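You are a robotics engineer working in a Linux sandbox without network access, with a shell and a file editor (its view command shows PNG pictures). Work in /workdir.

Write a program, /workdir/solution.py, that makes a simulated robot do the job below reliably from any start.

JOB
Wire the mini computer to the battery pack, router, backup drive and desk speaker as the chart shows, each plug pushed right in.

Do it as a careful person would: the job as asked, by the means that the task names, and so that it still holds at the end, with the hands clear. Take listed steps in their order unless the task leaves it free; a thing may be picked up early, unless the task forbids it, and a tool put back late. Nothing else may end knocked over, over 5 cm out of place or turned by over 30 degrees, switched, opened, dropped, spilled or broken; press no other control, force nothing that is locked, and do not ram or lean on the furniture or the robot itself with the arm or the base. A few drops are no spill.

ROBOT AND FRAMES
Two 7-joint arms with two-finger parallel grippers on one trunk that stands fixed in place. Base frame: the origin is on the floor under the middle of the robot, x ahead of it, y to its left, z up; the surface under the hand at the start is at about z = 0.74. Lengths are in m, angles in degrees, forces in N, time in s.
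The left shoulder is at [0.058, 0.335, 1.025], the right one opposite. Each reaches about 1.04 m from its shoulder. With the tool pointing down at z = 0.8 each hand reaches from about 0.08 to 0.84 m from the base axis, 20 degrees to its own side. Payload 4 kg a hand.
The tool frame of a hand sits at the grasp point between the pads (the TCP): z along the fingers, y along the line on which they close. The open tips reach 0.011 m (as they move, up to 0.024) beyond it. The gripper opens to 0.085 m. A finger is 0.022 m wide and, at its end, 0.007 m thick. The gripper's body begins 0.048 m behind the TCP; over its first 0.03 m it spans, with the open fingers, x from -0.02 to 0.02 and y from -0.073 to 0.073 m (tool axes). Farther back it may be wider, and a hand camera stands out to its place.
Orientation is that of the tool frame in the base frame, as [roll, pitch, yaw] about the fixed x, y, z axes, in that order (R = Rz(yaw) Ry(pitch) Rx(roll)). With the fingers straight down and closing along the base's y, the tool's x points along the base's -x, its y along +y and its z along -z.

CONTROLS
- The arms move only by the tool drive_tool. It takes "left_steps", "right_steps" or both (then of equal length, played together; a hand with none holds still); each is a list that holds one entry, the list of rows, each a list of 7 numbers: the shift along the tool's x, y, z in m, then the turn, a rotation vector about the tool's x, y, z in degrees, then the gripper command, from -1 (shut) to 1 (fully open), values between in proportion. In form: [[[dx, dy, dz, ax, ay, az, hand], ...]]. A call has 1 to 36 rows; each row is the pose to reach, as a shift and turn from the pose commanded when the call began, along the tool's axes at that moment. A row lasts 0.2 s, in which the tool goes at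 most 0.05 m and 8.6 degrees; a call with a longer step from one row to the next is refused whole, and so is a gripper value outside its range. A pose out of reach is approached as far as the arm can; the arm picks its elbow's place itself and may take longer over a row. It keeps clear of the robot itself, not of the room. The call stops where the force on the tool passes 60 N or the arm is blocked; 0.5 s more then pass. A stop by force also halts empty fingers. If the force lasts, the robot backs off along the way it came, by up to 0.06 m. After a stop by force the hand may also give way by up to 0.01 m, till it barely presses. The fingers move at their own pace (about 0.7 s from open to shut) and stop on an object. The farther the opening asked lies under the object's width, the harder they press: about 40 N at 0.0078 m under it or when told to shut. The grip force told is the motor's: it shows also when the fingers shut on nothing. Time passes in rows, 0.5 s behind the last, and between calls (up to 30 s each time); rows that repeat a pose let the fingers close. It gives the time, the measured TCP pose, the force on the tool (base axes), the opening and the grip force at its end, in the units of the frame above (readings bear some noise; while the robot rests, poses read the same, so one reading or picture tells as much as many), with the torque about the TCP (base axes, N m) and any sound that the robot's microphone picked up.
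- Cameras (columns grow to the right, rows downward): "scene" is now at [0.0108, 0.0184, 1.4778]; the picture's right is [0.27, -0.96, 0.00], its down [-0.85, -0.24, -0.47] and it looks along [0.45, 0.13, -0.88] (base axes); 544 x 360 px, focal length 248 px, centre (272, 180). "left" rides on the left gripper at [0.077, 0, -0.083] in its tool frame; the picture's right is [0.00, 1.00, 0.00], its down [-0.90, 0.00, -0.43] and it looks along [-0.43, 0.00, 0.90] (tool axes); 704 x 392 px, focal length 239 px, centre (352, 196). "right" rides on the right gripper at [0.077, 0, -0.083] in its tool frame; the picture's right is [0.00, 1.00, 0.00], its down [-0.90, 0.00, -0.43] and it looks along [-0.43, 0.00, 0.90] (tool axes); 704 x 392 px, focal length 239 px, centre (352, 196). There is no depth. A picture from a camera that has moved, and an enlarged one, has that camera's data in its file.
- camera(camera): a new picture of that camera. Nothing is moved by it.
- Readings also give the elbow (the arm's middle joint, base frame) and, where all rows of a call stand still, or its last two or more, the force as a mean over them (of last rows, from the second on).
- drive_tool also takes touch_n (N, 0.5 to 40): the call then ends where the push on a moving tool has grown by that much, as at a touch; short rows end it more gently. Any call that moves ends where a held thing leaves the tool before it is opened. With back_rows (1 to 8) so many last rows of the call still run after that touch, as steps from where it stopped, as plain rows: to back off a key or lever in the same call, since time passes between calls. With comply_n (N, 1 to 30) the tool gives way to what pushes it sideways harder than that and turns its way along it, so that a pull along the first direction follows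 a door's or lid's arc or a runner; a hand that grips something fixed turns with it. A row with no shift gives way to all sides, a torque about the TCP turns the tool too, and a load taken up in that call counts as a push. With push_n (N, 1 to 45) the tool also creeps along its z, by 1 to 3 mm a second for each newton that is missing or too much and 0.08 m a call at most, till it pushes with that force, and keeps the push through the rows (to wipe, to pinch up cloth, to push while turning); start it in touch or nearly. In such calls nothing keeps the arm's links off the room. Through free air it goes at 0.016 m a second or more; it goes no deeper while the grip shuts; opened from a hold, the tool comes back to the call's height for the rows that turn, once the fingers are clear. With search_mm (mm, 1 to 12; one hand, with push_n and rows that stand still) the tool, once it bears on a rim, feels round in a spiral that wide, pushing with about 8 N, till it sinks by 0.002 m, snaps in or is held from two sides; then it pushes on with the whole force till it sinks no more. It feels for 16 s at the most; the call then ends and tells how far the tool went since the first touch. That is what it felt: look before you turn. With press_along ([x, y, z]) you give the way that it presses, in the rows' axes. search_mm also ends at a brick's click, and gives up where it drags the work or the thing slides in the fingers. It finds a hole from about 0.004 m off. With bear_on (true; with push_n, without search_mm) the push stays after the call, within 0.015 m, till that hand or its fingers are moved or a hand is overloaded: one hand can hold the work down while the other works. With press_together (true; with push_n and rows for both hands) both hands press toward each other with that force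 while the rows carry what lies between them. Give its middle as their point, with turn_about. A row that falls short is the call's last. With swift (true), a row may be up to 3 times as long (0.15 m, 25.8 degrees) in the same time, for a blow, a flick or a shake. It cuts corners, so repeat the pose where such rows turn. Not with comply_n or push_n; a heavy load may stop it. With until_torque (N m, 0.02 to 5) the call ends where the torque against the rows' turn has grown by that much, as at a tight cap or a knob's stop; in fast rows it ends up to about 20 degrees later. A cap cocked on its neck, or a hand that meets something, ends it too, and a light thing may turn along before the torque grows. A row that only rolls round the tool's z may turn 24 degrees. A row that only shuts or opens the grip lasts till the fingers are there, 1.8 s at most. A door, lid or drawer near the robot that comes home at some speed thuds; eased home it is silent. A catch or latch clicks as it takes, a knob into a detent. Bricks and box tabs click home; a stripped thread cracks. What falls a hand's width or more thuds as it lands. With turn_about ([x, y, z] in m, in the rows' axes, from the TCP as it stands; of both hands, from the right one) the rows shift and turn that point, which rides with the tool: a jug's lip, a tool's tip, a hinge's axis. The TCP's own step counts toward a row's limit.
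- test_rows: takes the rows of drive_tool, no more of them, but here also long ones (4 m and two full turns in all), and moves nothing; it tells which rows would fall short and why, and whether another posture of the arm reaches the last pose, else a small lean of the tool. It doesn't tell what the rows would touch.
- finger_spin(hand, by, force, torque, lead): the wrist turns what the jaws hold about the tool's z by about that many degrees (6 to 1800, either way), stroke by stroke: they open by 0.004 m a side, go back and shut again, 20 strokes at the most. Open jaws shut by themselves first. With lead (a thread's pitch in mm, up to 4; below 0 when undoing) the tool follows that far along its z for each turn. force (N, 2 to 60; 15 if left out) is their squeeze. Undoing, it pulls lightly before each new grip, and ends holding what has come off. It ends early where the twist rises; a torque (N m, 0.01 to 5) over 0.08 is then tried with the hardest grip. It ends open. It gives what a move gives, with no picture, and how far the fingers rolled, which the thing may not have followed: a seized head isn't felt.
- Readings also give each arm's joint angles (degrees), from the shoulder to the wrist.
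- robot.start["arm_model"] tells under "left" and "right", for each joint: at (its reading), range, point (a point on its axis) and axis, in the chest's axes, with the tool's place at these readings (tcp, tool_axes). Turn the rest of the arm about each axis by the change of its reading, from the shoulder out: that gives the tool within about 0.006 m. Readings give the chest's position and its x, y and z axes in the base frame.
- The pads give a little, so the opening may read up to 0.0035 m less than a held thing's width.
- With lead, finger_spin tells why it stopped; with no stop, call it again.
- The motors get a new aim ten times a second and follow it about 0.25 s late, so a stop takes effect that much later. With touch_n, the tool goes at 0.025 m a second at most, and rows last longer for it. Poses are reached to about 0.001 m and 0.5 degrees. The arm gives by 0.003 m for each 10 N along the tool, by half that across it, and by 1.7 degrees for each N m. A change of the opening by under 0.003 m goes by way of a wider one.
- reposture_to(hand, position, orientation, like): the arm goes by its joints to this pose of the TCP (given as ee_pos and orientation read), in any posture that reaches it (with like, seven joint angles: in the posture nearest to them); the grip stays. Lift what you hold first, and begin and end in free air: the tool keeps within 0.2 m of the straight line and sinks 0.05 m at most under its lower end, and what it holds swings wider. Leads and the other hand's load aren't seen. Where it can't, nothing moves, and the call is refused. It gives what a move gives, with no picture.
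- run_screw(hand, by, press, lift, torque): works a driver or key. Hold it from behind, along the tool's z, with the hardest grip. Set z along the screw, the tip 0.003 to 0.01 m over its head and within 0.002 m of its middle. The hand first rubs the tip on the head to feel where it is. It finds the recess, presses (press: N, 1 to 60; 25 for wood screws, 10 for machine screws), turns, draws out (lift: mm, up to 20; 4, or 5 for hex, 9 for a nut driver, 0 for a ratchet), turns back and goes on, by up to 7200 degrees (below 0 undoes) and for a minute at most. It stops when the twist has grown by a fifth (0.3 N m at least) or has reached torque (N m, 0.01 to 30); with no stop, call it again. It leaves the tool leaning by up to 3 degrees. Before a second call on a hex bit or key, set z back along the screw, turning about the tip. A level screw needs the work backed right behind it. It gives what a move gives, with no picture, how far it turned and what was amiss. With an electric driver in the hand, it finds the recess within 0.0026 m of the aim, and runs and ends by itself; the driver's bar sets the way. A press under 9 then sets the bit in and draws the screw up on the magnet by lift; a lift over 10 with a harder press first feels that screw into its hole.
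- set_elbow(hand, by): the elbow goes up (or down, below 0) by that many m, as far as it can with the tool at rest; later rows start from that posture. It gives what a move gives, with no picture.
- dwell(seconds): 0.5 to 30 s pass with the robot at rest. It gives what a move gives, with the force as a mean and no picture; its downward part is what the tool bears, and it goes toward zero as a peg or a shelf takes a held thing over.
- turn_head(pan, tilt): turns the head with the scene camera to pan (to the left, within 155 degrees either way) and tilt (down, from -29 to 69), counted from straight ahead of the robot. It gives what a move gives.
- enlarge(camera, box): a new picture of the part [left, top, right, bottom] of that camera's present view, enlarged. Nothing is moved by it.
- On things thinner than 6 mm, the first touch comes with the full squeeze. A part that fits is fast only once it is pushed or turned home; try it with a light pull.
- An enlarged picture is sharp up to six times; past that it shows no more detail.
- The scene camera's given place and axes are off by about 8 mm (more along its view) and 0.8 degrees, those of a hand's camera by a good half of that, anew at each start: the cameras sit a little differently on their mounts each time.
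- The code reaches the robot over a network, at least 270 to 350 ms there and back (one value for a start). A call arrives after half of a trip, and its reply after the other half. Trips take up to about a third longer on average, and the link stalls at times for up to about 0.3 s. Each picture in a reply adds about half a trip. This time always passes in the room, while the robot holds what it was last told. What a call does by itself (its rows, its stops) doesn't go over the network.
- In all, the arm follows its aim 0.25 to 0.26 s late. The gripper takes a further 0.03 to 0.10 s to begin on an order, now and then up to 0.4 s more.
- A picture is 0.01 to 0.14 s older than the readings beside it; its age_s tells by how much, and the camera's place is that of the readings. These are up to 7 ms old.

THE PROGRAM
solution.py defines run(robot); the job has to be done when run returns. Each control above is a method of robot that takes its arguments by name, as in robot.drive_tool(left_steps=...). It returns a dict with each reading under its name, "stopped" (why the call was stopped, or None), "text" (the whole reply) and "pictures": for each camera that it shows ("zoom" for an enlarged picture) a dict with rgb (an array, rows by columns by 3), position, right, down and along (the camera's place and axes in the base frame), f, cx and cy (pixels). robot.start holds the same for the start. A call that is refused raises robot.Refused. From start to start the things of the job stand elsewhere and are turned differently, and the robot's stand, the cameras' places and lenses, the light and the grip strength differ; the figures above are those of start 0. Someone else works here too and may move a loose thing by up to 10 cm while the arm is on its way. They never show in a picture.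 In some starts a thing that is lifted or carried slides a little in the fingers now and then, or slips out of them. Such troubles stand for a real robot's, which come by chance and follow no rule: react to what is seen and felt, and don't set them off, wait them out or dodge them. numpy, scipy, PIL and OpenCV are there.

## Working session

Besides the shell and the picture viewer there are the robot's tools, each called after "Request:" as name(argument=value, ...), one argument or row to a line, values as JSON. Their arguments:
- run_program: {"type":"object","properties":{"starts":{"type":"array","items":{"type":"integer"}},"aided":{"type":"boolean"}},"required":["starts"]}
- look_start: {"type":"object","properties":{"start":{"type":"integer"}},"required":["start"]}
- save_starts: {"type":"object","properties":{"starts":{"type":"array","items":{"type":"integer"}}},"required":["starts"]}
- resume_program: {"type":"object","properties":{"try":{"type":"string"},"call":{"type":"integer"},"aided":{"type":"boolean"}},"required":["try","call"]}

Start 0 reads:
clock: 0.0
left_ee_pos: [0.4204, 0.1866, 1.079]
left_orientation: [180.0, 0.0, -179.9]
left_force: [0.3, 0.6, 0.9]
left_ft_torque: [0.0, 0.0, 0.01]
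left_gripper_width: 0.0852
left_finger_force: 0.1
left_joint angles: [-23.3, 20.4, -63.1, 87.2, 18.2, 83.6, 139.6]
left_elbow: [0.1839, 0.3909, 1.4218]
right_ee_pos: [0.4075, -0.2131, 1.1163]
right_orientation: [-180.0, 0.1, 180.0]
right_force: [-0.2, 0.3, -0.3]
right_ft_torque: [0.03, -0.01, 0.06]
right_gripper_width: 0.0853
right_finger_force: 0.1
right_joint angles: [-34.6, 19.7, -74.4, 84.4, 19.0, 90.1, 141.2]
right_elbow: [0.1654, -0.4158, 1.4219]
chest position: [-0.0001, 0.0001, 1.0247]
chest axes: [[1.0, 0.0004, 0.0], [-0.0004, 1.0, 0.0], [0.0, 0.0, 1.0]]
head pan, tilt: [15.4, 62.0]
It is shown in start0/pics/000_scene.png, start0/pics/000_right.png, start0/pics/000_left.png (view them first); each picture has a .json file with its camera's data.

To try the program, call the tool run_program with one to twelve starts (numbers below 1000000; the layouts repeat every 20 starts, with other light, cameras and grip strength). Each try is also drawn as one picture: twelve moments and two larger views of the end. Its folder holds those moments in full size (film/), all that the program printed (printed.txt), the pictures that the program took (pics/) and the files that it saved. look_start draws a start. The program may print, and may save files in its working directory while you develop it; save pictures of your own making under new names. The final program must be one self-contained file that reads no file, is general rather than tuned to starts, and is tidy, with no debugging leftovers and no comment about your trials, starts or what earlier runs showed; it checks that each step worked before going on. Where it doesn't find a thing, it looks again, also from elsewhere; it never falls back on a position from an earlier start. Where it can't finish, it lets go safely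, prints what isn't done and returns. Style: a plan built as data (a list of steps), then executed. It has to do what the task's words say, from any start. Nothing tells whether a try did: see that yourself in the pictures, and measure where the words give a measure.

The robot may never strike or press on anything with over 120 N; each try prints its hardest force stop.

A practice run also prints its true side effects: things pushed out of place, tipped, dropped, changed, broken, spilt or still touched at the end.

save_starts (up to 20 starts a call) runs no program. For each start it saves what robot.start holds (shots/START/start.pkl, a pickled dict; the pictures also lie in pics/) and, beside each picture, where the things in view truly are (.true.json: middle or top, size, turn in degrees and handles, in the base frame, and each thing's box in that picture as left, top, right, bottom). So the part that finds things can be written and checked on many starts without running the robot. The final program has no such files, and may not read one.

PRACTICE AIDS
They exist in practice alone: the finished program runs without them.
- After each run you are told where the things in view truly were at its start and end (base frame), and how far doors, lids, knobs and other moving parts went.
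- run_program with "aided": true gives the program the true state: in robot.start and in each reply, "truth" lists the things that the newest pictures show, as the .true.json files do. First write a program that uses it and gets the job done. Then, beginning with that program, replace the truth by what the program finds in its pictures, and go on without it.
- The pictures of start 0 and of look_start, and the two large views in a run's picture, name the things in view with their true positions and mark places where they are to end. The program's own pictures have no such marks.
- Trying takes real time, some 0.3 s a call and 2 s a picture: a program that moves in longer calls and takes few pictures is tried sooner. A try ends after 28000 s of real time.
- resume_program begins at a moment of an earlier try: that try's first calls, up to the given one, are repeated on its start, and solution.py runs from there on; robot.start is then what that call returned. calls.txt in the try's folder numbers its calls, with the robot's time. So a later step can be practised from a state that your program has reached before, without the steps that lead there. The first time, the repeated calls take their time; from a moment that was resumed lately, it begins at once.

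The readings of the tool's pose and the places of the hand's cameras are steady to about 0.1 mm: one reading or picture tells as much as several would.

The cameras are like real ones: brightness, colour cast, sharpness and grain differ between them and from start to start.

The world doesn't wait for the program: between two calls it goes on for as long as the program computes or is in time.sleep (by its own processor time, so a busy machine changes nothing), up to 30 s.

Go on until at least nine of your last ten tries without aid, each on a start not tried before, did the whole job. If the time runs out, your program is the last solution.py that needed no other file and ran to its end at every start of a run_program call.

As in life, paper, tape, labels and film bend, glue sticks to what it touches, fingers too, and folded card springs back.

```bash
cd /workdir; ls -laR . | head -50; cat start0/pics/*.json; nproc; python3 -c "import sys, cv2, scipy, numpy; print(sys.version, cv2.__version__, scipy.__version__, numpy.__version__)"
```

```text
.:
total 16
drwxr-xr-x  4 agent agent 4096 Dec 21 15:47 .
drwxr-xr-x 22 root  root  4096 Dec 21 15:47 ..
drwxr-xr-x  2 agent agent 4096 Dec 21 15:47 pics
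drwxr-xr-x  3 agent agent 4096 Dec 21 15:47 start0

./pics:
total 8
drwxr-xr-x 2 agent agent 4096 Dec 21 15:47 .
drwxr-xr-x 4 agent agent 4096 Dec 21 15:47 ..

./start0:
total 12
drwxr-xr-x 3 agent agent 4096 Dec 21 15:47 .
drwxr-xr-x 4 agent agent 4096 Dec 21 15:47 ..
drwxr-xr-x 2 agent agent 4096 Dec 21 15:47 pics

./start0/pics:
total 988
drwxr-xr-x 2 agent agent   4096 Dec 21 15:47 .
drwxr-xr-x 3 agent agent   4096 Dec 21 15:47 ..
-rw-r--r-- 1 agent agent    194 Jan  1  1970 000_left.json
-rw-r--r-- 1 agent agent 330591 Jan  1  1970 000_left.png
-rw-r--r-- 1 agent agent    195 Jan  1  1970 000_right.json
-rw-r--r-- 1 agent agent 359158 Jan  1  1970 000_right.png
-rw-r--r-- 1 agent agent    198 Jan  1  1970 000_scene.json
-rw-r--r-- 1 agent agent 295161 Jan  1  1970 000_scene.png
{"position": [0.3431, 0.1871, 1.162], "right": [-0.0001, 1.0, 0.0027], "down": [0.9026, -0.001, 0.4304], "along": [0.4304, 0.0024, -0.9026], "f": 239.1, "cx": 352.0, "cy": 196.0, "age_s": 0.044}{"position": [0.3299, -0.2128, 1.1996], "right": [0.0001, 1.0, 0.0034], "down": [0.9021, -0.0015, 0.4316], "along": [0.4316, 0.003, -0.9021], "f": 239.1, "cx": 352.0, "cy": 196.0, "age_s": 0.051}{"position": [0.0108, 0.0184, 1.4778], "right": [0.2668, -0.9638, 0.0], "down": [-0.8508, -0.2355, -0.4698], "along": [0.4528, 0.1253, -0.8828], "f": 248.0, "cx": 272.0, "cy": 180.0, "age_s": 0.042}2
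3.13.15 (main, Aug  5 2026, 12:25:43) [GCC 15.3.0] 4.12.0 1.16.1 2.3.5
```

View /workdir/start0/pics/000_scene.png

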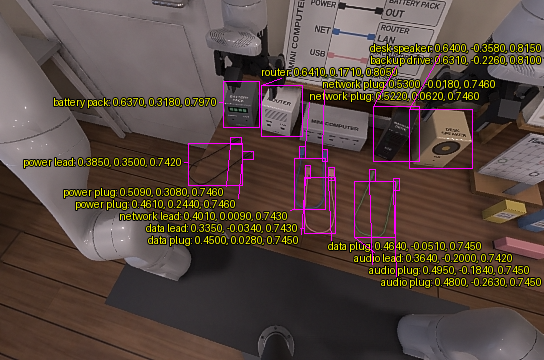

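View /workdir/start0/pics/000_right.png

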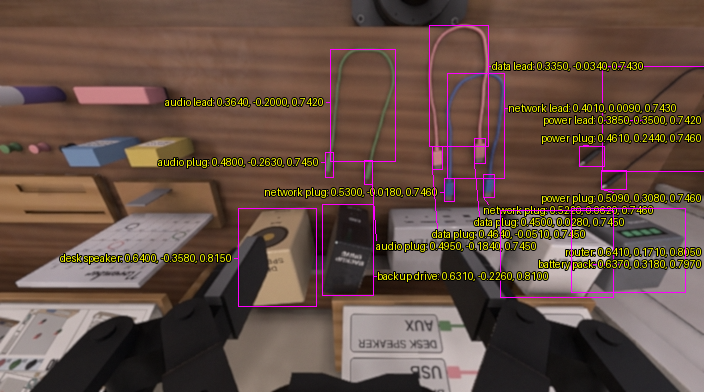

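View /workdir/start0/pics/000_left.png

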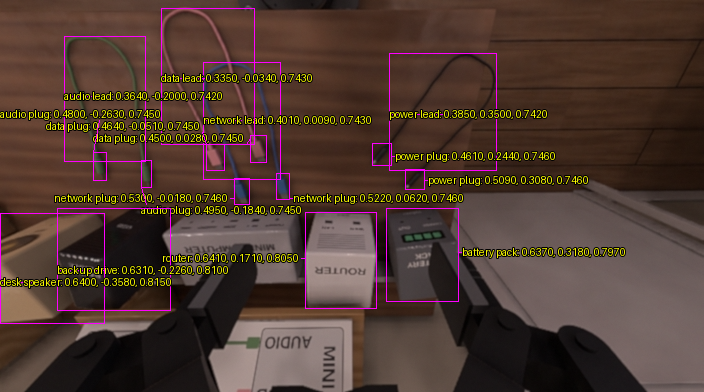

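Request:
save_starts(
  starts=[0,1,2,3,4,5,6,7,8,9,10,11,12,13,14,15,16,17,18,19],
)

```text
shots/0: start.pkl, pics/000_scene.true.json, pics/000_right.true.json, pics/000_left.true.json
shots/1: start.pkl, pics/000_scene.true.json, pics/000_right.true.json, pics/000_left.true.json
shots/2: start.pkl, pics/000_scene.true.json, pics/000_right.true.json, pics/000_left.true.json
shots/3: start.pkl, pics/000_scene.true.json, pics/000_right.true.json, pics/000_left.true.json
shots/4: start.pkl, pics/000_scene.true.json, pics/000_right.true.json, pics/000_left.true.json
shots/5: start.pkl, pics/000_scene.true.json, pics/000_right.true.json, pics/000_left.true.json
shots/6: start.pkl, pics/000_scene.true.json, pics/000_right.true.json, pics/000_left.true.json
shots/7: start.pkl, pics/000_scene.true.json, pics/000_right.true.json, pics/000_left.true.json
shots/8: start.pkl, pics/000_scene.true.json, pics/000_right.true.json, pics/000_left.true.json
shots/9: start.pkl, pics/000_scene.true.json, pics/000_right.true.json, pics/000_left.true.json
shots/10: start.pkl, pics/000_scene.true.json, pics/000_right.true.json, pics/000_left.true.json
shots/11: start.pkl, pics/000_scene.true.json, pics/000_right.true.json, pics/000_left.true.json
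shots/12: start.pkl, pics/000_scene.true.json, pics/000_right.true.json, pics/000_left.true.json
shots/13: start.pkl, pics/000_scene.true.json, pics/000_right.true.json, pics/000_left.true.json
shots/14: start.pkl, pics/000_scene.true.json, pics/000_right.true.json, pics/000_left.true.json
shots/15: start.pkl, pics/000_scene.true.json, pics/000_right.true.json, pics/000_left.true.json
shots/16: start.pkl, pics/000_scene.true.json, pics/000_right.true.json, pics/000_left.true.json
shots/17: start.pkl, pics/000_scene.true.json, pics/000_right.true.json, pics/000_left.true.json
shots/18: start.pkl, pics/000_scene.true.json, pics/000_right.true.json, pics/000_left.true.json
shots/19: start.pkl, pics/000_scene.true.json, pics/000_right.true.json, pics/000_left.true.json
```

```bash
cd /workdir; ls -R shots/0; cat shots/0/pics/000_scene.true.json; python3 -c "
import pickle
d=pickle.load(open('shots/0/start.pkl','rb'))
for k,v in d.items():
    if k=='pictures':
        for c,p in v.items(): print(c,{a:(b.shape if a=='rgb' else b) for a,b in p.items()})
    else: print(k,repr(v))
"
```

```text
shots/0:
pics
start.pkl

shots/0/pics:
000_left.json
000_left.png
000_left.true.json
000_right.json
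000_right.png
000_right.true.json
000_scene.json
000_scene.png
000_scene.true.json
{"time_s": 0.0, "things": [{"name": "power lead", "centre": [0.385, 0.35, 0.742], "corners": [[0.308, 0.363, 0.742], [0.443, 0.257, 0.746], [0.491, 0.321, 0.746], [0.347, 0.419, 0.742]], "top_z": 0.746, "box": [188, 143, 242, 185]}, {"name": "power plug", "centre": [0.509, 0.308, 0.746], "size": [0.012, 0.012, 0.048], "yaw": -127.0, "tilt": 90, "foot_top_z": [0.74, 0.752], "box": [230, 137, 241, 144]}, {"name": "power plug", "centre": [0.461, 0.244, 0.746], "size": [0.012, 0.012, 0.048], "yaw": -127.0, "tilt": 90, "foot_top_z": [0.74, 0.752], "box": [242, 151, 253, 159]}, {"name": "network lead", "centre": [0.401, 0.009, 0.743], "corners": [[0.325, 0.033, 0.742], [0.337, -0.033, 0.742], [0.507, -0.02, 0.746], [0.498, 0.06, 0.746]], "top_z": 0.746, "box": [294, 158, 325, 209]}, {"name": "network plug", "centre": [0.522, 0.062, 0.746], "size": [0.015, 0.013, 0.051], "yaw": -84.0, "tilt": 90, "foot_top_z": [0.74, 0.753], "box": [299, 146, 305, 158]}, {"name": "network plug", "centre": [0.53, -0.018, 0.746], "size": [0.015, 0.013, 0.051], "yaw": -84.0, "tilt": 90, "foot_top_z": [0.74, 0.753], "box": [322, 149, 327, 161]}, {"name": "data lead", "centre": [0.335, -0.034, 0.743], "corners": [[0.261, -0.011, 0.744], [0.267, -0.075, 0.742], [0.443, -0.055, 0.745], [0.429, 0.024, 0.745]], "top_z": 0.746, "box": [304, 177, 335, 233]}, {"name": "data plug", "centre": [0.45, 0.028, 0.745], "size": [0.017, 0.01, 0.047], "yaw": -80.0, "tilt": 90, "foot_top_z": [0.74, 0.75], "box": [305, 165, 310, 178]}, {"name": "data plug", "centre": [0.464, -0.051, 0.745], "size": [0.017, 0.01, 0.047], "yaw": -80.0, "tilt": 90, "foot_top_z": [0.74, 0.75], "box": [328, 167, 334, 180]}, {"name": "audio lead", "centre": [0.364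, -0.2, 0.742], "corners": [[0.289, -0.222, 0.742], [0.456, -0.258, 0.745], [0.471, -0.18, 0.745], [0.299, -0.155, 0.742]], "top_z": 0.745, "box": [354, 181, 395, 237]}, {"name": "audio plug", "centre": [0.495, -0.184, 0.745], "size": [0.011, 0.011, 0.052], "yaw": -101.0, "tilt": 90, "foot_top_z": [0.74, 0.751], "box": [369, 169, 375, 181]}, {"name": "audio plug", "centre": [0.48, -0.263, 0.745], "size": [0.011, 0.011, 0.052], "yaw": -101.0, "tilt": 90, "foot_top_z": [0.74, 0.751], "box": [393, 178, 399, 190]}, {"name": "router", "centre": [0.641, 0.171, 0.805], "size": [0.11, 0.12, 0.13], "yaw": -93.0, "tilt": 0, "foot_top_z": [0.74, 0.87], "box": [261, 85, 302, 136]}, {"name": "battery pack", "centre": [0.637, 0.318, 0.797], "size": [0.1, 0.12, 0.115], "yaw": -82.0, "tilt": 0, "foot_top_z": [0.74, 0.855], "box": [223, 81, 259, 127]}, {"name": "backup drive", "centre": [0.631, -0.226, 0.81], "size": [0.065, 0.12, 0.14], "yaw": -104.0, "tilt": 0, "foot_top_z": [0.74, 0.88], "box": [373, 106, 419, 161]}, {"name": "desk speaker", "centre": [0.64, -0.358, 0.815], "size": [0.1, 0.12, 0.15], "yaw": -83.0, "tilt": 0, "foot_top_z": [0.74, 0.89], "box": [409, 109, 472, 168]}]}stopped None
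text 'clock: 0.0\nleft_ee_pos: [0.4204, 0.1866, 1.079]\nleft_orientation: [180.0, 0.0, -179.9]\nleft_force: [0.3, 0.6, 0.9]\nleft_ft_torque: [0.0, 0.0, 0.01]\nleft_gripper_width: 0.0852\nleft_finger_force: 0.1\nleft_joint angles: [-23.3, 20.4, -63.1, 87.2, 18.2, 83.6, 139.6]\nleft_elbow: [0.1839, 0.3909, 1.4218]\nright_ee_pos: [0.4075, -0.2131, 1.1163]\nright_orientation: [-180.0, 0.1, 180.0]\nright_force: [-0.2, 0.3, -0.3]\nright_ft_torque: [0.03, -0.01, 0.06]\nright_gripper_width: 0.0853\nright_finger_force: 0.1\nright_joint angles: [-34.6, 19.7, -74.4, 84.4, 19.0, 90.1, 141.2]\nright_elbow: [0.1654, -0.4158, 1.4219]\nchest position: [-0.0001, 0.0001, 1.0247]\nchest axes: [[1.0, 0.0004, 0.0], [-0.0004, 1.0, 0.0], [0.0, 0.0, 1.0]]\nhead pan, tilt: [15.4, 62.0]'
clock 0.0
left_ee_pos [0.4204, 0.1866, 1.079]
left_orientation [180.0, 0.0, -179.9]
left_force [0.3, 0.6, 0.9]
left_ft_torque [0.0, 0.0, 0.01]
left_gripper_width 0.0852
left_finger_force 0.1
left_joint angles [-23.3, 20.4, -63.1, 87.2, 18.2, 83.6, 139.6]
left_elbow [0.1839, 0.3909, 1.4218]
right_ee_pos [0.4075, -0.2131, 1.1163]
right_orientation [-180.0, 0.1, 180.0]
right_force [-0.2, 0.3, -0.3]
right_ft_torque [0.03, -0.01, 0.06]
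right_gripper_width 0.0853
right_finger_force 0.1
right_joint angles [-34.6, 19.7, -74.4, 84.4, 19.0, 90.1, 141.2]
right_elbow [0.1654, -0.4158, 1.4219]
chest position [-0.0001, 0.0001, 1.0247]
chest axes [[1.0, 0.0004, 0.0], [-0.0004, 1.0, 0.0], [0.0, 0.0, 1.0]]
head pan, tilt [15.4, 62.0]
scene {'position': array([0.0108, 0.0184, 1.4778]), 'right': array([ 0.2668, -0.9638,  0.    ]), 'down': array([-0.8508, -0.2355, -0.4698]), 'along': array([ 0.4528,  0.1253, -0.8828]), 'f': 248.0, 'cx': 272.0, 'cy': 180.0, 'age_s': 0.042, 'rgb': (360, 544, 3)}
right {'position': array([ 0.3299, -0.2128,  1.1996]), 'right': array([1.0e-04, 1.0e+00, 3.4e-03]), 'down': array([ 0.9021, -0.0015,  0.4316]), 'along': array([ 0.4316,  0.003 , -0.9021]), 'f': 239.1, 'cx': 352.0, 'cy': 196.0, 'age_s': 0.051, 'rgb': (392, 704, 3)}
left {'position': array([0.3431, 0.1871, 1.162 ]), 'right': array([-1.0e-04,  1.0e+00,  2.7e-03]), 'down': array([ 0.9026, -0.001 ,  0.4304]), 'along': array([ 0.4304,  0.0024, -0.9026]), 'f': 239.1, 'cx': 352.0, 'cy': 196.0, 'age_s': 0.044, 'rgb': (392, 704, 3)}
arm_model {'left': {'at': [-23.27, 20.38, -63.08, 87.16, 18.21, 83.61, 139.6], 'range': [[-175.0, 175.0], [-126.0, 126.0], [-175.0, 175.0], [2.0, 145.0], [-175.0, 175.0], [-117.0, 117.0], [-175.0, 175.0]], 'point': [[0.06, 0.33, -0.1284], [0.0579, 0.3349, 0.0], [0.1227, 0.3697, 0.1972], [0.1862, 0.3939, 0.3964], [0.3403, 0.255, 0.3752], [0.4204, 0.1867, 0.3635], [0.4203, 0.1865, 0.196]], 'axis': [[0.0, 0.0, -1.0], [-0.3951, 0.9186, 0.0], [0.32, 0.1376, 0.9374], [0.5889, 0.7462, -0.3106], [0.7571, -0.6438, -0.1111], [0.6478, 0.7618, 0.0], [0.0001, -0.0002, -1.0]], 'slides': [False, False, False, False, False, False, False], 'tcp': [0.4203, 0.1865, 0.054], 'tool_axes': [[-1.0, -0.0005, -0.0001], [-0.0005, 1.0,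 -0.0002], [0.0001, -0.0002, -1.0]]}, 'right': {'at': [-34.62, 19.71, -74.44, 84.37, 18.98, 90.08, 141.16], 'range': [[-175.0, 175.0], [-126.0, 126.0], [-175.0, 175.0], [2.0, 145.0], [-175.0, 175.0], [-117.0, 117.0], [-175.0, 175.0]], 'point': [[0.06, -0.33, -0.1284], [0.0569, -0.3344, 0.0], [0.1117, -0.38, 0.1981], [0.1663, -0.4156, 0.3982], [0.3248, -0.2802, 0.4007], [0.4072, -0.2136, 0.401], [0.4073, -0.2134, 0.2335]], 'axis': [[0.0, 0.0, 1.0], [0.5681, 0.8229, 0.0], [-0.2775, 0.1916, -0.9414], [-0.5939, 0.736, 0.3249], [-0.7787, -0.6274, -0.0024], [-0.6274, 0.7787, -0.0003], [-0.001, -0.0004, 1.0]], 'slides': [False, False, False, False, False, False, False], 'tcp': [0.4074, -0.2133, 0.0915], 'tool_axes': [[-1.0, -0.0003, -0.001], [-0.0003, 1.0, 0.0004], [0.001, 0.0004, -1.0]]}}
```

```bash
cd /workdir; mkdir -p v; cat > mont.py <<'E'
import sys, numpy as np
from PIL import Image, ImageDraw
def mont(files, out, cols=2, scale=1.0, labels=None, crop=None):
    ims=[Image.open(f).convert('RGB') if isinstance(f,str) else Image.fromarray(f) for f in files]
    if crop: ims=[i.crop(crop) for i in ims]
    ims=[i.resize((int(i.width*scale),int(i.height*scale)),Image.LANCZOS) if scale!=1 else i for i in ims]
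    w=max(i.width for i in ims);h=max(i.height for i in ims)
    rows=(len(ims)+cols-1)//cols
    M=Image.new('RGB',(w*cols,h*rows))
    d=ImageDraw.Draw(M)
    for k,i in enumerate(ims):
        M.paste(i,(k%cols*w,k//cols*h))
        d.text((k%cols*w+3,k//cols*h+3),str(labels[k]) if labels else (files[k][-40:] if isinstance(files[k],str) else str(k)),fill=(255,255,0))
    M.save(out)
if __name__=='__main__':
    mont(sys.argv[4:],sys.argv[1],int(sys.argv[2]),float(sys.argv[3]))
E
python3 mont.py v/a.png 3 1.2 shots/{0,1,2,3,4,5,6,7,8}/pics/000_scene.png
python3 mont.py v/b.png 3 1.2 shots/{9,10,11,12,13,14,15,16,17,18,19}/pics/000_scene.png
python3 - <<'E'
import json,pickle
for s in range(20):
    T={}
    for c in ['scene','left','right']:
        for t in json.load(open(f'shots/{s}/pics/000_{c}.true.json'))['things']:
            T[(t['name'],tuple(t['centre']))]=t
    d=pickle.load(open(f'shots/{s}/start.pkl','rb'))
    print('---',s,d['left_ee_pos'],d['right_ee_pos'],d['chest position'],d['head pan, tilt'],[d['pictures'][c]['f'] for c in ['scene','left','right']])
    for t in T.values():
        if 'lead' not in t['name']: print('  ',t['name'],t['centre'],t.get('size'),t.get('yaw'),t.get('foot_top_z'))
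E
```

```text
--- 0 [0.4204, 0.1866, 1.079] [0.4075, -0.2131, 1.1163] [-0.0001, 0.0001, 1.0247] [15.4, 62.0] [248.0, 239.1, 239.1]
   power plug [0.509, 0.308, 0.746] [0.012, 0.012, 0.048] -127.0 [0.74, 0.752]
   power plug [0.461, 0.244, 0.746] [0.012, 0.012, 0.048] -127.0 [0.74, 0.752]
   network plug [0.522, 0.062, 0.746] [0.015, 0.013, 0.051] -84.0 [0.74, 0.753]
   network plug [0.53, -0.018, 0.746] [0.015, 0.013, 0.051] -84.0 [0.74, 0.753]
   data plug [0.45, 0.028, 0.745] [0.017, 0.01, 0.047] -80.0 [0.74, 0.75]
   data plug [0.464, -0.051, 0.745] [0.017, 0.01, 0.047] -80.0 [0.74, 0.75]
   audio plug [0.495, -0.184, 0.745] [0.011, 0.011, 0.052] -101.0 [0.74, 0.751]
   audio plug [0.48, -0.263, 0.745] [0.011, 0.011, 0.052] -101.0 [0.74, 0.751]
   router [0.641, 0.171, 0.805] [0.11, 0.12, 0.13] -93.0 [0.74, 0.87]
   battery pack [0.637, 0.318, 0.797] [0.1, 0.12, 0.115] -82.0 [0.74, 0.855]
   backup drive [0.631, -0.226, 0.81] [0.065, 0.12, 0.14] -104.0 [0.74, 0.88]
   desk speaker [0.64, -0.358, 0.815] [0.1, 0.12, 0.15] -83.0 [0.74, 0.89]
--- 1 [0.4323, 0.1566, 1.1115] [0.4928, -0.2297, 1.018] [0.0, -0.0001, 1.0248] [-2.3, 58.5] [208.4, 239.1, 239.1]
   power plug [0.498, 0.292, 0.746] [0.012, 0.012, 0.048] -100.0 [0.74, 0.752]
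   power plug [0.485, 0.213, 0.746] [0.012, 0.012, 0.048] -100.0 [0.74, 0.752]
   network plug [0.46, 0.121, 0.746] [0.015, 0.013, 0.051] -93.0 [0.74, 0.753]
   network plug [0.456, 0.042, 0.746] [0.015, 0.013, 0.051] -93.0 [0.74, 0.753]
   data plug [0.523, -0.034, 0.745] [0.017, 0.01, 0.047] -110.0 [0.74, 0.75]
   data plug [0.496, -0.109, 0.745] [0.017, 0.01, 0.047] -110.0 [0.74, 0.75]
   audio plug [0.507, -0.309, 0.745] [0.011, 0.011, 0.052] -89.0 [0.74, 0.751]
   audio plug [0.509, -0.389, 0.745] [0.011, 0.011, 0.052] -89.0 [0.74, 0.751]
   backup drive [0.628, -0.206, 0.81] [0.065, 0.12, 0.14] -86.0 [0.74, 0.88]
   desk speaker [0.632, -0.357, 0.815] [0.1, 0.12, 0.15] -83.0 [0.74, 0.89]
   mini computer [0.641, -0.029, 0.779] [0.22, 0.12, 0.078] -90.0 [0.74, 0.818]
   wiring chart [0.781, -0.02, 1.033] [0.42, 0.193, 0.265] -90.0 [0.9, 1.165]
--- 2 [0.4627, 0.285, 1.0985] [0.4458, -0.1127, 1.0425] [0.0, 0.0, 1.0249] [0.8, 53.9] [268.1, 239.1, 239.1]
   power plug [0.596, 0.321, 0.746] [0.012, 0.012, 0.048] -72.0 [0.74, 0.752]
   power plug [0.621, 0.245, 0.746] [0.012, 0.012, 0.048] -72.0 [0.74, 0.752]
   network plug [0.572, 0.087, 0.746] [0.015, 0.013, 0.051] -89.0 [0.74, 0.753]
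   network plug [0.573, 0.007, 0.746] [0.015, 0.013, 0.051] -89.0 [0.74, 0.753]
   data plug [0.542, 0.048, 0.745] [0.017, 0.01, 0.047] -90.0 [0.74, 0.75]
   data plug [0.541, -0.032, 0.745] [0.017, 0.01, 0.047] -90.0 [0.74, 0.75]
   audio plug [0.557, -0.125, 0.745] [0.011, 0.011, 0.052] -76.0 [0.74, 0.751]
   audio plug [0.576, -0.202, 0.745] [0.011, 0.011, 0.052] -76.0 [0.74, 0.751]
   backup drive [0.733, -0.16, 0.81] [0.065, 0.12, 0.14] -83.0 [0.74, 0.88]
   router [0.736, 0.23, 0.805] [0.11, 0.12, 0.13] -95.0 [0.74, 0.87]
   battery pack [0.717, 0.377, 0.797] [0.1, 0.12, 0.115] -91.0 [0.74, 0.855]
   desk speaker [0.739, -0.296, 0.815] [0.1, 0.12, 0.15] -99.0 [0.74, 0.89]
--- 3 [0.4557, 0.0613, 1.1195] [0.4762, -0.4083, 1.0339] [0.0001, 0.0002, 1.0247] [-14.8, 61.7] [266.6, 239.1, 239.1]
   power plug [0.413, 0.161, 0.746] [0.012, 0.012, 0.048] -84.0 [0.74, 0.752]
   power plug [0.421, 0.081, 0.746] [0.012, 0.012, 0.048] -84.0 [0.74, 0.752]
   network plug [0.454, -0.036, 0.746] [0.015, 0.013, 0.051] -81.0 [0.74, 0.753]
   network plug [0.466, -0.115, 0.746] [0.015, 0.013, 0.051] -81.0 [0.74, 0.753]
   data plug [0.418, -0.179, 0.745] [0.017, 0.01, 0.047] -91.0 [0.74, 0.75]
   data plug [0.417, -0.259, 0.745] [0.017, 0.01, 0.047] -91.0 [0.74, 0.75]
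   audio plug [0.441, -0.405, 0.745] [0.011, 0.011, 0.052] -82.0 [0.74, 0.751]
   audio plug [0.453, -0.485, 0.745] [0.011, 0.011, 0.052] -82.0 [0.74, 0.751]
   desk speaker [0.59, -0.419, 0.815] [0.1, 0.12, 0.15] -88.0 [0.74, 0.89]
   backup drive [0.586, -0.301, 0.81] [0.065, 0.12, 0.14] -102.0 [0.74, 0.88]
   router [0.577, 0.078, 0.805] [0.11, 0.12, 0.13] -89.0 [0.74, 0.87]
   desk calendar [0.537, -0.695, 0.85] [0.17, 0.008, 0.21] -90.0 [0.745, 0.955]
--- 4 [0.4538, 0.0735, 1.1023] [0.4503, -0.304, 1.0497] [-0.0, 0.0001, 1.025] [-18.0, 65.4] [250.8, 239.1, 239.1]
   power plug [0.348, 0.213, 0.746] [0.012, 0.012, 0.048] -85.0 [0.74, 0.752]
   power plug [0.355, 0.133, 0.746] [0.012, 0.012, 0.048] -85.0 [0.74, 0.752]
   network plug [0.434, 0.064, 0.746] [0.015, 0.013, 0.051] -75.0 [0.74, 0.753]
   network plug [0.455, -0.013, 0.746] [0.015, 0.013, 0.051] -75.0 [0.74, 0.753]
   data plug [0.402, -0.091, 0.745] [0.017, 0.01, 0.047] -84.0 [0.74, 0.75]
   data plug [0.41, -0.17, 0.745] [0.017, 0.01, 0.047] -84.0 [0.74, 0.75]
   audio plug [0.453, -0.246, 0.745] [0.011, 0.011, 0.052] -87.0 [0.74, 0.751]
   audio plug [0.456, -0.326, 0.745] [0.011, 0.011, 0.052] -87.0 [0.74, 0.751]
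   backup drive [0.579, -0.27, 0.81] [0.065, 0.12, 0.14] -89.0 [0.74, 0.88]
   desk speaker [0.579, -0.389, 0.815] [0.1, 0.12, 0.15] -105.0 [0.74, 0.89]
   router [0.57, 0.117, 0.805] [0.11, 0.12, 0.13] -93.0 [0.74, 0.87]
   wiring chart [0.731, -0.07, 1.033] [0.42, 0.193, 0.265] -90.0 [0.9, 1.165]
--- 5 [0.5036, 0.2043, 1.0174] [0.4334, -0.1537, 1.1176] [0.0, -0.0001, 1.0249] [6.2, 55.7] [203.9, 239.1, 239.1]
   power plug [0.59, 0.271, 0.746] [0.012, 0.012, 0.048] -119.0 [0.74, 0.752]
   power plug [0.551, 0.201, 0.746] [0.012, 0.012, 0.048] -119.0 [0.74, 0.752]
   network plug [0.549, 0.097, 0.746] [0.015, 0.013, 0.051] -57.0 [0.74, 0.753]
   network plug [0.592, 0.03, 0.746] [0.015, 0.013, 0.051] -57.0 [0.74, 0.753]
   data plug [0.567, -0.082, 0.745] [0.017, 0.01, 0.047] -81.0 [0.74, 0.75]
   data plug [0.58, -0.161, 0.745] [0.017, 0.01, 0.047] -81.0 [0.74, 0.75]
   audio plug [0.525, -0.217, 0.745] [0.011, 0.011, 0.052] -86.0 [0.74, 0.751]
   audio plug [0.53, -0.296, 0.745] [0.011, 0.011, 0.052] -86.0 [0.74, 0.751]
   router [0.739, 0.193, 0.805] [0.11, 0.12, 0.13] -92.0 [0.74, 0.87]
   battery pack [0.72, 0.324, 0.797] [0.1, 0.12, 0.115] -83.0 [0.74, 0.855]
   mini computer [0.739, -0.01, 0.779] [0.22, 0.12, 0.078] -90.0 [0.74, 0.818]
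   wiring chart [0.882, -0.023, 1.033] [0.42, 0.193, 0.265] -89.0 [0.9, 1.165]
--- 6 [0.4536, 0.0757, 1.0374] [0.4454, -0.3116, 1.0934] [0.0001, -0.0001, 1.0247] [-27.7, 63.8] [244.3, 239.1, 239.1]
   power plug [0.402, 0.191, 0.746] [0.012, 0.012, 0.048] -82.0 [0.74, 0.752]
   power plug [0.412, 0.113, 0.746] [0.012, 0.012, 0.048] -82.0 [0.739, 0.753]
   network plug [0.504, 0.08, 0.746] [0.015, 0.013, 0.051] -103.0 [0.74, 0.753]
   network plug [0.486, 0.002, 0.746] [0.015, 0.013, 0.051] -103.0 [0.74, 0.753]
   data plug [0.497, -0.04, 0.745] [0.017, 0.01, 0.047] -85.0 [0.74, 0.75]
   data plug [0.504, -0.12, 0.745] [0.017, 0.01, 0.047] -85.0 [0.74, 0.75]
   audio plug [0.408, -0.275, 0.745] [0.011, 0.011, 0.052] -77.0 [0.74, 0.751]
   audio plug [0.427, -0.353, 0.745] [0.011, 0.011, 0.052] -77.0 [0.739, 0.751]
   router [0.625, 0.123, 0.805] [0.11, 0.12, 0.13] -79.0 [0.74, 0.87]
   backup drive [0.62, -0.272, 0.81] [0.065, 0.12, 0.14] -96.0 [0.74, 0.88]
   desk speaker [0.633, -0.392, 0.815] [0.1, 0.12, 0.15] -95.0 [0.74, 0.89]
   mini computer [0.647, -0.07, 0.779] [0.22, 0.12, 0.078] -90.0 [0.74, 0.818]
--- 7 [0.4532, 0.0783, 1.0415] [0.4547, -0.403, 1.0585] [0.0002, -0.0001, 1.0248] [-11.9, 58.8] [265.1, 239.1, 239.1]
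   power plug [0.526, 0.202, 0.746] [0.012, 0.012, 0.048] -122.0 [0.74, 0.752]
   power plug [0.484, 0.134, 0.746] [0.012, 0.012, 0.048] -122.0 [0.74, 0.752]
   network plug [0.457, 0.013, 0.746] [0.015, 0.013, 0.051] -89.0 [0.74, 0.753]
   network plug [0.458, -0.067, 0.746] [0.015, 0.013, 0.051] -89.0 [0.74, 0.753]
   data plug [0.455, -0.173, 0.745] [0.017, 0.01, 0.047] -78.0 [0.74, 0.75]
   data plug [0.472, -0.251, 0.745] [0.017, 0.01, 0.047] -78.0 [0.74, 0.75]
   audio plug [0.484, -0.376, 0.745] [0.011, 0.011, 0.052] -91.0 [0.74, 0.751]
   audio plug [0.483, -0.455, 0.745] [0.011, 0.011, 0.052] -91.0 [0.74, 0.751]
   router [0.63, 0.085, 0.805] [0.11, 0.12, 0.13] -75.0 [0.74, 0.87]
   desk speaker [0.638, -0.424, 0.815] [0.1, 0.12, 0.15] -82.0 [0.74, 0.89]
   backup drive [0.62, -0.303, 0.81] [0.065, 0.12, 0.14] -93.0 [0.74, 0.88]
   battery pack [0.636, 0.229, 0.797] [0.1, 0.12, 0.115] -91.0 [0.74, 0.855]
--- 8 [0.5071, 0.1958, 1.0122] [0.5033, -0.2835, 1.05] [0.0, -0.0001, 1.0247] [15.0, 65.2] [248.1, 239.1, 239.1]
   power plug [0.587, 0.347, 0.746] [0.012, 0.012, 0.048] -123.0 [0.739, 0.753]
   power plug [0.543, 0.28, 0.746] [0.012, 0.012, 0.048] -123.0 [0.739, 0.753]
   network plug [0.495, 0.088, 0.746] [0.015, 0.013, 0.051] -108.0 [0.74, 0.753]
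   network plug [0.471, 0.011, 0.746] [0.015, 0.013, 0.051] -108.0 [0.74, 0.753]
   data plug [0.506, -0.045, 0.745] [0.017, 0.01, 0.047] -80.0 [0.74, 0.75]
   data plug [0.519, -0.124, 0.745] [0.017, 0.01, 0.047] -80.0 [0.74, 0.75]
   audio plug [0.468, -0.227, 0.745] [0.011, 0.011, 0.052] -81.0 [0.74, 0.751]
   audio plug [0.48, -0.306, 0.745] [0.011, 0.011, 0.052] -81.0 [0.74, 0.751]
   router [0.684, 0.19, 0.805] [0.11, 0.12, 0.13] -84.0 [0.74, 0.87]
   desk speaker [0.68, -0.348, 0.815] [0.1, 0.12, 0.15] -98.0 [0.74, 0.89]
   backup drive [0.676, -0.224, 0.81] [0.065, 0.12, 0.14] -109.0 [0.74, 0.88]
   battery pack [0.691, 0.319, 0.797] [0.1, 0.12, 0.115] -90.0 [0.74, 0.855]
--- 9 [0.5176, 0.1652, 1.0128] [0.4872, -0.241, 1.057] [-0.0001, 0.0001, 1.0249] [-20.1, 68.6] [254.8, 239.1, 239.1]
   power plug [0.423, 0.265, 0.746] [0.012, 0.012, 0.048] -106.0 [0.74, 0.752]
   power plug [0.401, 0.188, 0.746] [0.012, 0.012, 0.048] -106.0 [0.74, 0.752]
   network plug [0.434, 0.061, 0.746] [0.015, 0.013, 0.051] -94.0 [0.74, 0.753]
   network plug [0.429, -0.019, 0.746] [0.015, 0.013, 0.051] -94.0 [0.74, 0.753]
   data plug [0.433, -0.08, 0.745] [0.017, 0.01, 0.047] -60.0 [0.74, 0.75]
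   data plug [0.474, -0.148, 0.745] [0.017, 0.01, 0.047] -60.0 [0.74, 0.75]
   audio plug [0.356, -0.317, 0.745] [0.011, 0.011, 0.052] -59.0 [0.74, 0.751]
   audio plug [0.397, -0.386, 0.745] [0.011, 0.011, 0.052] -59.0 [0.74, 0.751]
   router [0.584, 0.125, 0.805] [0.11, 0.12, 0.13] -82.0 [0.74, 0.87]
   battery pack [0.567, 0.257, 0.797] [0.1, 0.12, 0.115] -91.0 [0.74, 0.855]
   backup drive [0.59, -0.25, 0.81] [0.065, 0.12, 0.14] -77.0 [0.74, 0.88]
   desk speaker [0.583, -0.387, 0.815] [0.1, 0.12, 0.15] -84.0 [0.74, 0.89]
--- 10 [0.5124, 0.1812, 1.0217] [0.4165, -0.1951, 1.0725] [0.0001, 0.0001, 1.0251] [-8.8, 50.7] [239.8, 239.1, 239.1]
   power plug [0.561, 0.255, 0.746] [0.012, 0.012, 0.048] -79.0 [0.74, 0.752]
   power plug [0.577, 0.176, 0.746] [0.012, 0.012, 0.048] -79.0 [0.74, 0.752]
   network plug [0.563, 0.045, 0.746] [0.015, 0.013, 0.051] -73.0 [0.74, 0.753]
   network plug [0.585, -0.032, 0.746] [0.015, 0.013, 0.051] -75.0 [0.74, 0.753]
   data plug [0.585, -0.118, 0.745] [0.017, 0.01, 0.047] -105.0 [0.74, 0.75]
   data plug [0.567, -0.196, 0.745] [0.017, 0.01, 0.047] -106.0 [0.74, 0.75]
   audio plug [0.553, -0.258, 0.745] [0.011, 0.011, 0.052] -54.0 [0.74, 0.751]
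   audio plug [0.6, -0.323, 0.745] [0.011, 0.011, 0.052] -54.0 [0.74, 0.751]
   router [0.738, 0.137, 0.805] [0.11, 0.12, 0.13] -87.0 [0.74, 0.87]
   battery pack [0.735, 0.277, 0.797] [0.1, 0.12, 0.115] -87.0 [0.74, 0.855]
   mini computer [0.732, -0.068, 0.779] [0.22, 0.12, 0.078] -87.0 [0.74, 0.818]
   backup drive [0.732, -0.24, 0.81] [0.065, 0.12, 0.14] -78.0 [0.74, 0.88]
--- 11 [0.4983, 0.2166, 1.0404] [0.4958, -0.223, 1.0147] [-0.0, 0.0001, 1.0247] [-5.8, 61.9] [257.5, 239.1, 239.1]
   power plug [0.432, 0.336, 0.746] [0.012, 0.012, 0.048] -96.0 [0.74, 0.752]
   power plug [0.423, 0.257, 0.746] [0.012, 0.012, 0.048] -96.0 [0.74, 0.752]
   network plug [0.451, 0.186, 0.746] [0.015, 0.013, 0.051] -82.0 [0.74, 0.753]
   network plug [0.462, 0.107, 0.746] [0.015, 0.013, 0.051] -82.0 [0.74, 0.753]
   data plug [0.457, -0.069, 0.745] [0.017, 0.01, 0.047] -118.0 [0.74, 0.75]
   data plug [0.42, -0.14, 0.745] [0.017, 0.01, 0.047] -118.0 [0.74, 0.75]
   audio plug [0.422, -0.242, 0.745] [0.011, 0.011, 0.052] -73.0 [0.74, 0.751]
   audio plug [0.446, -0.319, 0.745] [0.011, 0.011, 0.052] -73.0 [0.74, 0.751]
   backup drive [0.578, -0.198, 0.81] [0.065, 0.12, 0.14] -92.0 [0.74, 0.88]
   router [0.585, 0.192, 0.805] [0.11, 0.12, 0.13] -91.0 [0.74, 0.87]
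   desk speaker [0.576, -0.357, 0.815] [0.1, 0.12, 0.15] -99.0 [0.74, 0.89]
   battery pack [0.597, 0.325, 0.797] [0.1, 0.12, 0.115] -90.0 [0.74, 0.855]
--- 12 [0.452, 0.0854, 1.0788] [0.4527, -0.3009, 1.0923] [0.0, -0.0001, 1.0249] [-10.2, 59.5] [224.7, 239.1, 239.1]
   power plug [0.503, 0.252, 0.746] [0.012, 0.012, 0.048] -89.0 [0.74, 0.752]
   power plug [0.505, 0.172, 0.746] [0.012, 0.012, 0.048] -89.0 [0.74, 0.752]
   network plug [0.501, 0.009, 0.746] [0.015, 0.013, 0.051] -94.0 [0.74, 0.753]
   network plug [0.496, -0.071, 0.746] [0.015, 0.013, 0.051] -94.0 [0.74, 0.753]
   data plug [0.488, -0.123, 0.745] [0.017, 0.01, 0.047] -106.0 [0.74, 0.75]
   data plug [0.466, -0.2, 0.745] [0.017, 0.01, 0.047] -106.0 [0.74, 0.75]
   audio plug [0.376, -0.233, 0.745] [0.011, 0.011, 0.052] -78.0 [0.74, 0.751]
   audio plug [0.393, -0.311, 0.745] [0.011, 0.011, 0.052] -78.0 [0.739, 0.752]
   router [0.625, 0.117, 0.805] [0.11, 0.12, 0.13] -95.0 [0.74, 0.87]
   backup drive [0.633, -0.272, 0.81] [0.065, 0.12, 0.14] -99.0 [0.74, 0.88]
   desk speaker [0.634, -0.385, 0.815] [0.1, 0.12, 0.15] -88.0 [0.74, 0.89]
   wiring chart [0.781, -0.07, 1.033] [0.42, 0.193, 0.265] -90.0 [0.9, 1.165]
--- 13 [0.4128, 0.2028, 1.1085] [0.4727, -0.2685, 1.0857] [-0.0001, -0.0, 1.0246] [-3.5, 55.1] [261.1, 239.1, 239.1]
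   power plug [0.526, 0.26, 0.746] [0.012, 0.012, 0.048] -104.0 [0.74, 0.752]
   power plug [0.506, 0.182, 0.746] [0.012, 0.012, 0.048] -104.0 [0.74, 0.752]
   network plug [0.57, 0.095, 0.746] [0.015, 0.013, 0.051] -85.0 [0.74, 0.753]
   network plug [0.578, 0.015, 0.746] [0.015, 0.013, 0.051] -85.0 [0.74, 0.753]
   data plug [0.576, -0.087, 0.745] [0.017, 0.01, 0.047] -97.0 [0.74, 0.75]
   data plug [0.567, -0.167, 0.745] [0.017, 0.01, 0.047] -97.0 [0.74, 0.75]
   audio plug [0.499, -0.255, 0.745] [0.011, 0.011, 0.052] -61.0 [0.74, 0.751]
   audio plug [0.538, -0.325, 0.745] [0.011, 0.011, 0.052] -61.0 [0.74, 0.751]
   desk speaker [0.679, -0.332, 0.815] [0.1, 0.12, 0.15] -84.0 [0.74, 0.89]
   backup drive [0.692, -0.203, 0.81] [0.065, 0.12, 0.14] -104.0 [0.74, 0.88]
   note pack [0.492, -0.55, 0.785] [0.049, 0.029, 0.09] -90.0 [0.74, 0.83]
   router [0.697, 0.185, 0.805] [0.11, 0.12, 0.13] -90.0 [0.74, 0.87]
--- 14 [0.5071, 0.196, 1.0101] [0.4623, -0.2856, 1.0683] [0.0001, -0.0, 1.0248] [-1.7, 53.6] [251.9, 239.1, 239.1]
   power plug [0.537, 0.284, 0.746] [0.012, 0.012, 0.048] -60.0 [0.74, 0.752]
   power plug [0.578, 0.215, 0.746] [0.012, 0.012, 0.048] -60.0 [0.74, 0.752]
   network plug [0.531, 0.053, 0.746] [0.015, 0.013, 0.051] -63.0 [0.74, 0.753]
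   network plug [0.568, -0.018, 0.746] [0.015, 0.013, 0.051] -63.0 [0.74, 0.753]
   data plug [0.56, -0.076, 0.745] [0.017, 0.01, 0.047] -58.0 [0.74, 0.75]
   data plug [0.602, -0.144, 0.745] [0.017, 0.01, 0.047] -58.0 [0.74, 0.75]
   audio plug [0.616, -0.349, 0.745] [0.011, 0.011, 0.052] -118.0 [0.74, 0.751]
   audio plug [0.579, -0.42, 0.745] [0.011, 0.011, 0.052] -118.0 [0.74, 0.751]
   router [0.733, 0.127, 0.805] [0.11, 0.12, 0.13] -85.0 [0.74, 0.87]
   battery pack [0.725, 0.278, 0.797] [0.1, 0.12, 0.115] -90.0 [0.74, 0.855]
   backup drive [0.745, -0.256, 0.81] [0.065, 0.12, 0.14] -88.0 [0.74, 0.88]
   desk speaker [0.746, -0.367, 0.815] [0.1, 0.12, 0.15] -91.0 [0.74, 0.89]
--- 15 [0.494, 0.2265, 1.0226] [0.5145, -0.1743, 1.0408] [-0.0, 0.0001, 1.0249] [6.4, 61.0] [253.3, 239.1, 239.1]
   power plug [0.413, 0.368, 0.746] [0.012, 0.012, 0.048] -83.0 [0.74, 0.752]
   power plug [0.422, 0.289, 0.746] [0.012, 0.012, 0.048] -83.0 [0.74, 0.752]
   network plug [0.467, 0.181, 0.746] [0.015, 0.013, 0.051] -86.0 [0.74, 0.753]
   network plug [0.472, 0.101, 0.746] [0.015, 0.013, 0.051] -86.0 [0.74, 0.753]
   data plug [0.41, 0.051, 0.745] [0.017, 0.01, 0.047] -60.0 [0.74, 0.75]
   data plug [0.45, -0.019, 0.745] [0.017, 0.01, 0.047] -60.0 [0.74, 0.75]
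   audio plug [0.429, -0.249, 0.745] [0.011, 0.011, 0.052] -64.0 [0.74, 0.751]
   audio plug [0.465, -0.321, 0.745] [0.011, 0.011, 0.052] -64.0 [0.74, 0.751]
   router [0.572, 0.222, 0.805] [0.11, 0.12, 0.13] -90.0 [0.74, 0.87]
   backup drive [0.567, -0.134, 0.81] [0.065, 0.12, 0.14] -86.0 [0.74, 0.88]
   desk speaker [0.594, -0.266, 0.815] [0.1, 0.12, 0.15] -92.0 [0.74, 0.89]
   battery pack [0.594, 0.359, 0.797] [0.1, 0.12, 0.115] -93.0 [0.74, 0.855]
--- 16 [0.4635, 0.284, 1.0544] [0.4462, -0.1107, 1.0522] [-0.0, -0.0001, 1.0249] [5.8, 57.4] [207.2, 239.1, 239.1]
   power plug [0.46, 0.294, 0.746] [0.012, 0.012, 0.048] -95.0 [0.739, 0.753]
   power plug [0.453, 0.215, 0.746] [0.012, 0.012, 0.048] -95.0 [0.74, 0.752]
   network plug [0.553, 0.174, 0.746] [0.015, 0.013, 0.051] -91.0 [0.74, 0.753]
   network plug [0.551, 0.094, 0.746] [0.015, 0.013, 0.051] -91.0 [0.74, 0.753]
   data plug [0.496, -0.032, 0.745] [0.017, 0.01, 0.047] -60.0 [0.74, 0.75]
   data plug [0.537, -0.101, 0.745] [0.017, 0.01, 0.047] -60.0 [0.74, 0.75]
   audio plug [0.467, -0.182, 0.745] [0.011, 0.011, 0.052] -67.0 [0.74, 0.751]
   audio plug [0.498, -0.255, 0.745] [0.011, 0.011, 0.052] -67.0 [0.74, 0.751]
   backup drive [0.676, -0.178, 0.81] [0.065, 0.12, 0.14] -98.0 [0.74, 0.88]
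   router [0.695, 0.209, 0.805] [0.11, 0.12, 0.13] -93.0 [0.74, 0.87]
   battery pack [0.686, 0.37, 0.797] [0.1, 0.12, 0.115] -81.0 [0.74, 0.855]
   mini computer [0.69, 0.017, 0.779] [0.22, 0.12, 0.078] -94.0 [0.74, 0.818]
--- 17 [0.4472, 0.107, 1.1057] [0.4552, -0.2969, 1.0477] [-0.0001, 0.0, 1.0247] [-4.6, 64.2] [223.2, 239.1, 239.1]
   power plug [0.464, 0.276, 0.746] [0.012, 0.012, 0.048] -64.0 [0.74, 0.752]
   power plug [0.496, 0.203, 0.746] [0.012, 0.012, 0.048] -71.0 [0.74, 0.752]
   network plug [0.471, 0.11, 0.746] [0.015, 0.013, 0.051] -91.0 [0.74, 0.753]
   network plug [0.482, 0.036, 0.746] [0.015, 0.013, 0.051] -96.0 [0.74, 0.753]
   data plug [0.467, -0.04, 0.745] [0.017, 0.01, 0.047] -62.0 [0.74, 0.75]
   data plug [0.504, -0.111, 0.745] [0.017, 0.01, 0.047] -62.0 [0.74, 0.75]
   audio plug [0.406, -0.276, 0.745] [0.011, 0.011, 0.052] -74.0 [0.74, 0.751]
   audio plug [0.427, -0.352, 0.745] [0.011, 0.011, 0.052] -74.0 [0.74, 0.751]
   backup drive [0.637, -0.272, 0.81] [0.065, 0.12, 0.14] -96.0 [0.74, 0.88]
   desk speaker [0.624, -0.39, 0.815] [0.1, 0.12, 0.15] -82.0 [0.74, 0.89]
   router [0.633, 0.138, 0.805] [0.11, 0.12, 0.13] -87.0 [0.74, 0.87]
   mini computer [0.627, -0.072, 0.779] [0.22, 0.12, 0.078] -94.0 [0.74, 0.818]
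--- 18 [0.4439, 0.1195, 1.0504] [0.4687, -0.2751, 1.0238] [-0.0001, 0.0, 1.0247] [-6.5, 59.4] [219.8, 239.1, 239.1]
   power plug [0.456, 0.226, 0.746] [0.012, 0.012, 0.048] -127.0 [0.74, 0.752]
   power plug [0.409, 0.162, 0.746] [0.012, 0.012, 0.048] -127.0 [0.74, 0.752]
   network plug [0.511, 0.099, 0.746] [0.015, 0.013, 0.051] -91.0 [0.74, 0.753]
   network plug [0.509, 0.019, 0.746] [0.015, 0.013, 0.051] -91.0 [0.74, 0.753]
   data plug [0.464, -0.068, 0.745] [0.017, 0.01, 0.047] -74.0 [0.74, 0.75]
   data plug [0.486, -0.145, 0.745] [0.017, 0.01, 0.047] -74.0 [0.74, 0.75]
   audio plug [0.402, -0.261, 0.745] [0.011, 0.011, 0.052] -82.0 [0.74, 0.751]
   audio plug [0.413, -0.34, 0.745] [0.011, 0.011, 0.052] -82.0 [0.739, 0.751]
   backup drive [0.643, -0.248, 0.81] [0.065, 0.12, 0.14] -99.0 [0.74, 0.88]
   desk speaker [0.628, -0.392, 0.815] [0.1, 0.12, 0.15] -86.0 [0.74, 0.89]
   router [0.635, 0.136, 0.805] [0.11, 0.12, 0.13] -85.0 [0.74, 0.87]
   battery pack [0.63, 0.279, 0.797] [0.1, 0.12, 0.115] -86.0 [0.74, 0.855]
--- 19 [0.4853, 0.2453, 1.0395] [0.4251, -0.1751, 1.0755] [0.0001, -0.0001, 1.0247] [-3.1, 63.4] [251.9, 239.1, 239.1]
   power plug [0.427, 0.306, 0.746] [0.012, 0.012, 0.048] -71.0 [0.74, 0.752]
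   power plug [0.401, 0.214, 0.746] [0.012, 0.012, 0.048] -79.0 [0.74, 0.752]
   network plug [0.443, 0.163, 0.746] [0.015, 0.013, 0.051] -83.0 [0.74, 0.753]
   network plug [0.462, 0.095, 0.746] [0.015, 0.013, 0.051] -90.0 [0.74, 0.753]
   data plug [0.469, -0.026, 0.745] [0.017, 0.01, 0.047] -107.0 [0.74, 0.75]
   data plug [0.446, -0.102, 0.745] [0.017, 0.01, 0.047] -107.0 [0.74, 0.75]
   audio plug [0.352, -0.163, 0.745] [0.011, 0.011, 0.052] -105.0 [0.74, 0.751]
   audio plug [0.331, -0.24, 0.746] [0.011, 0.011, 0.052] -105.0 [0.74, 0.751]
   router [0.597, 0.235, 0.805] [0.11, 0.12, 0.13] -90.0 [0.74, 0.87]
   battery pack [0.575, 0.364, 0.797] [0.1, 0.12, 0.115] -90.0 [0.74, 0.855]
   backup drive [0.58, -0.165, 0.81] [0.065, 0.12, 0.14] -93.0 [0.74, 0.88]
   wiring chart [0.731, 0.03, 1.033] [0.42, 0.193, 0.265] -90.0 [0.9, 1.165]
```

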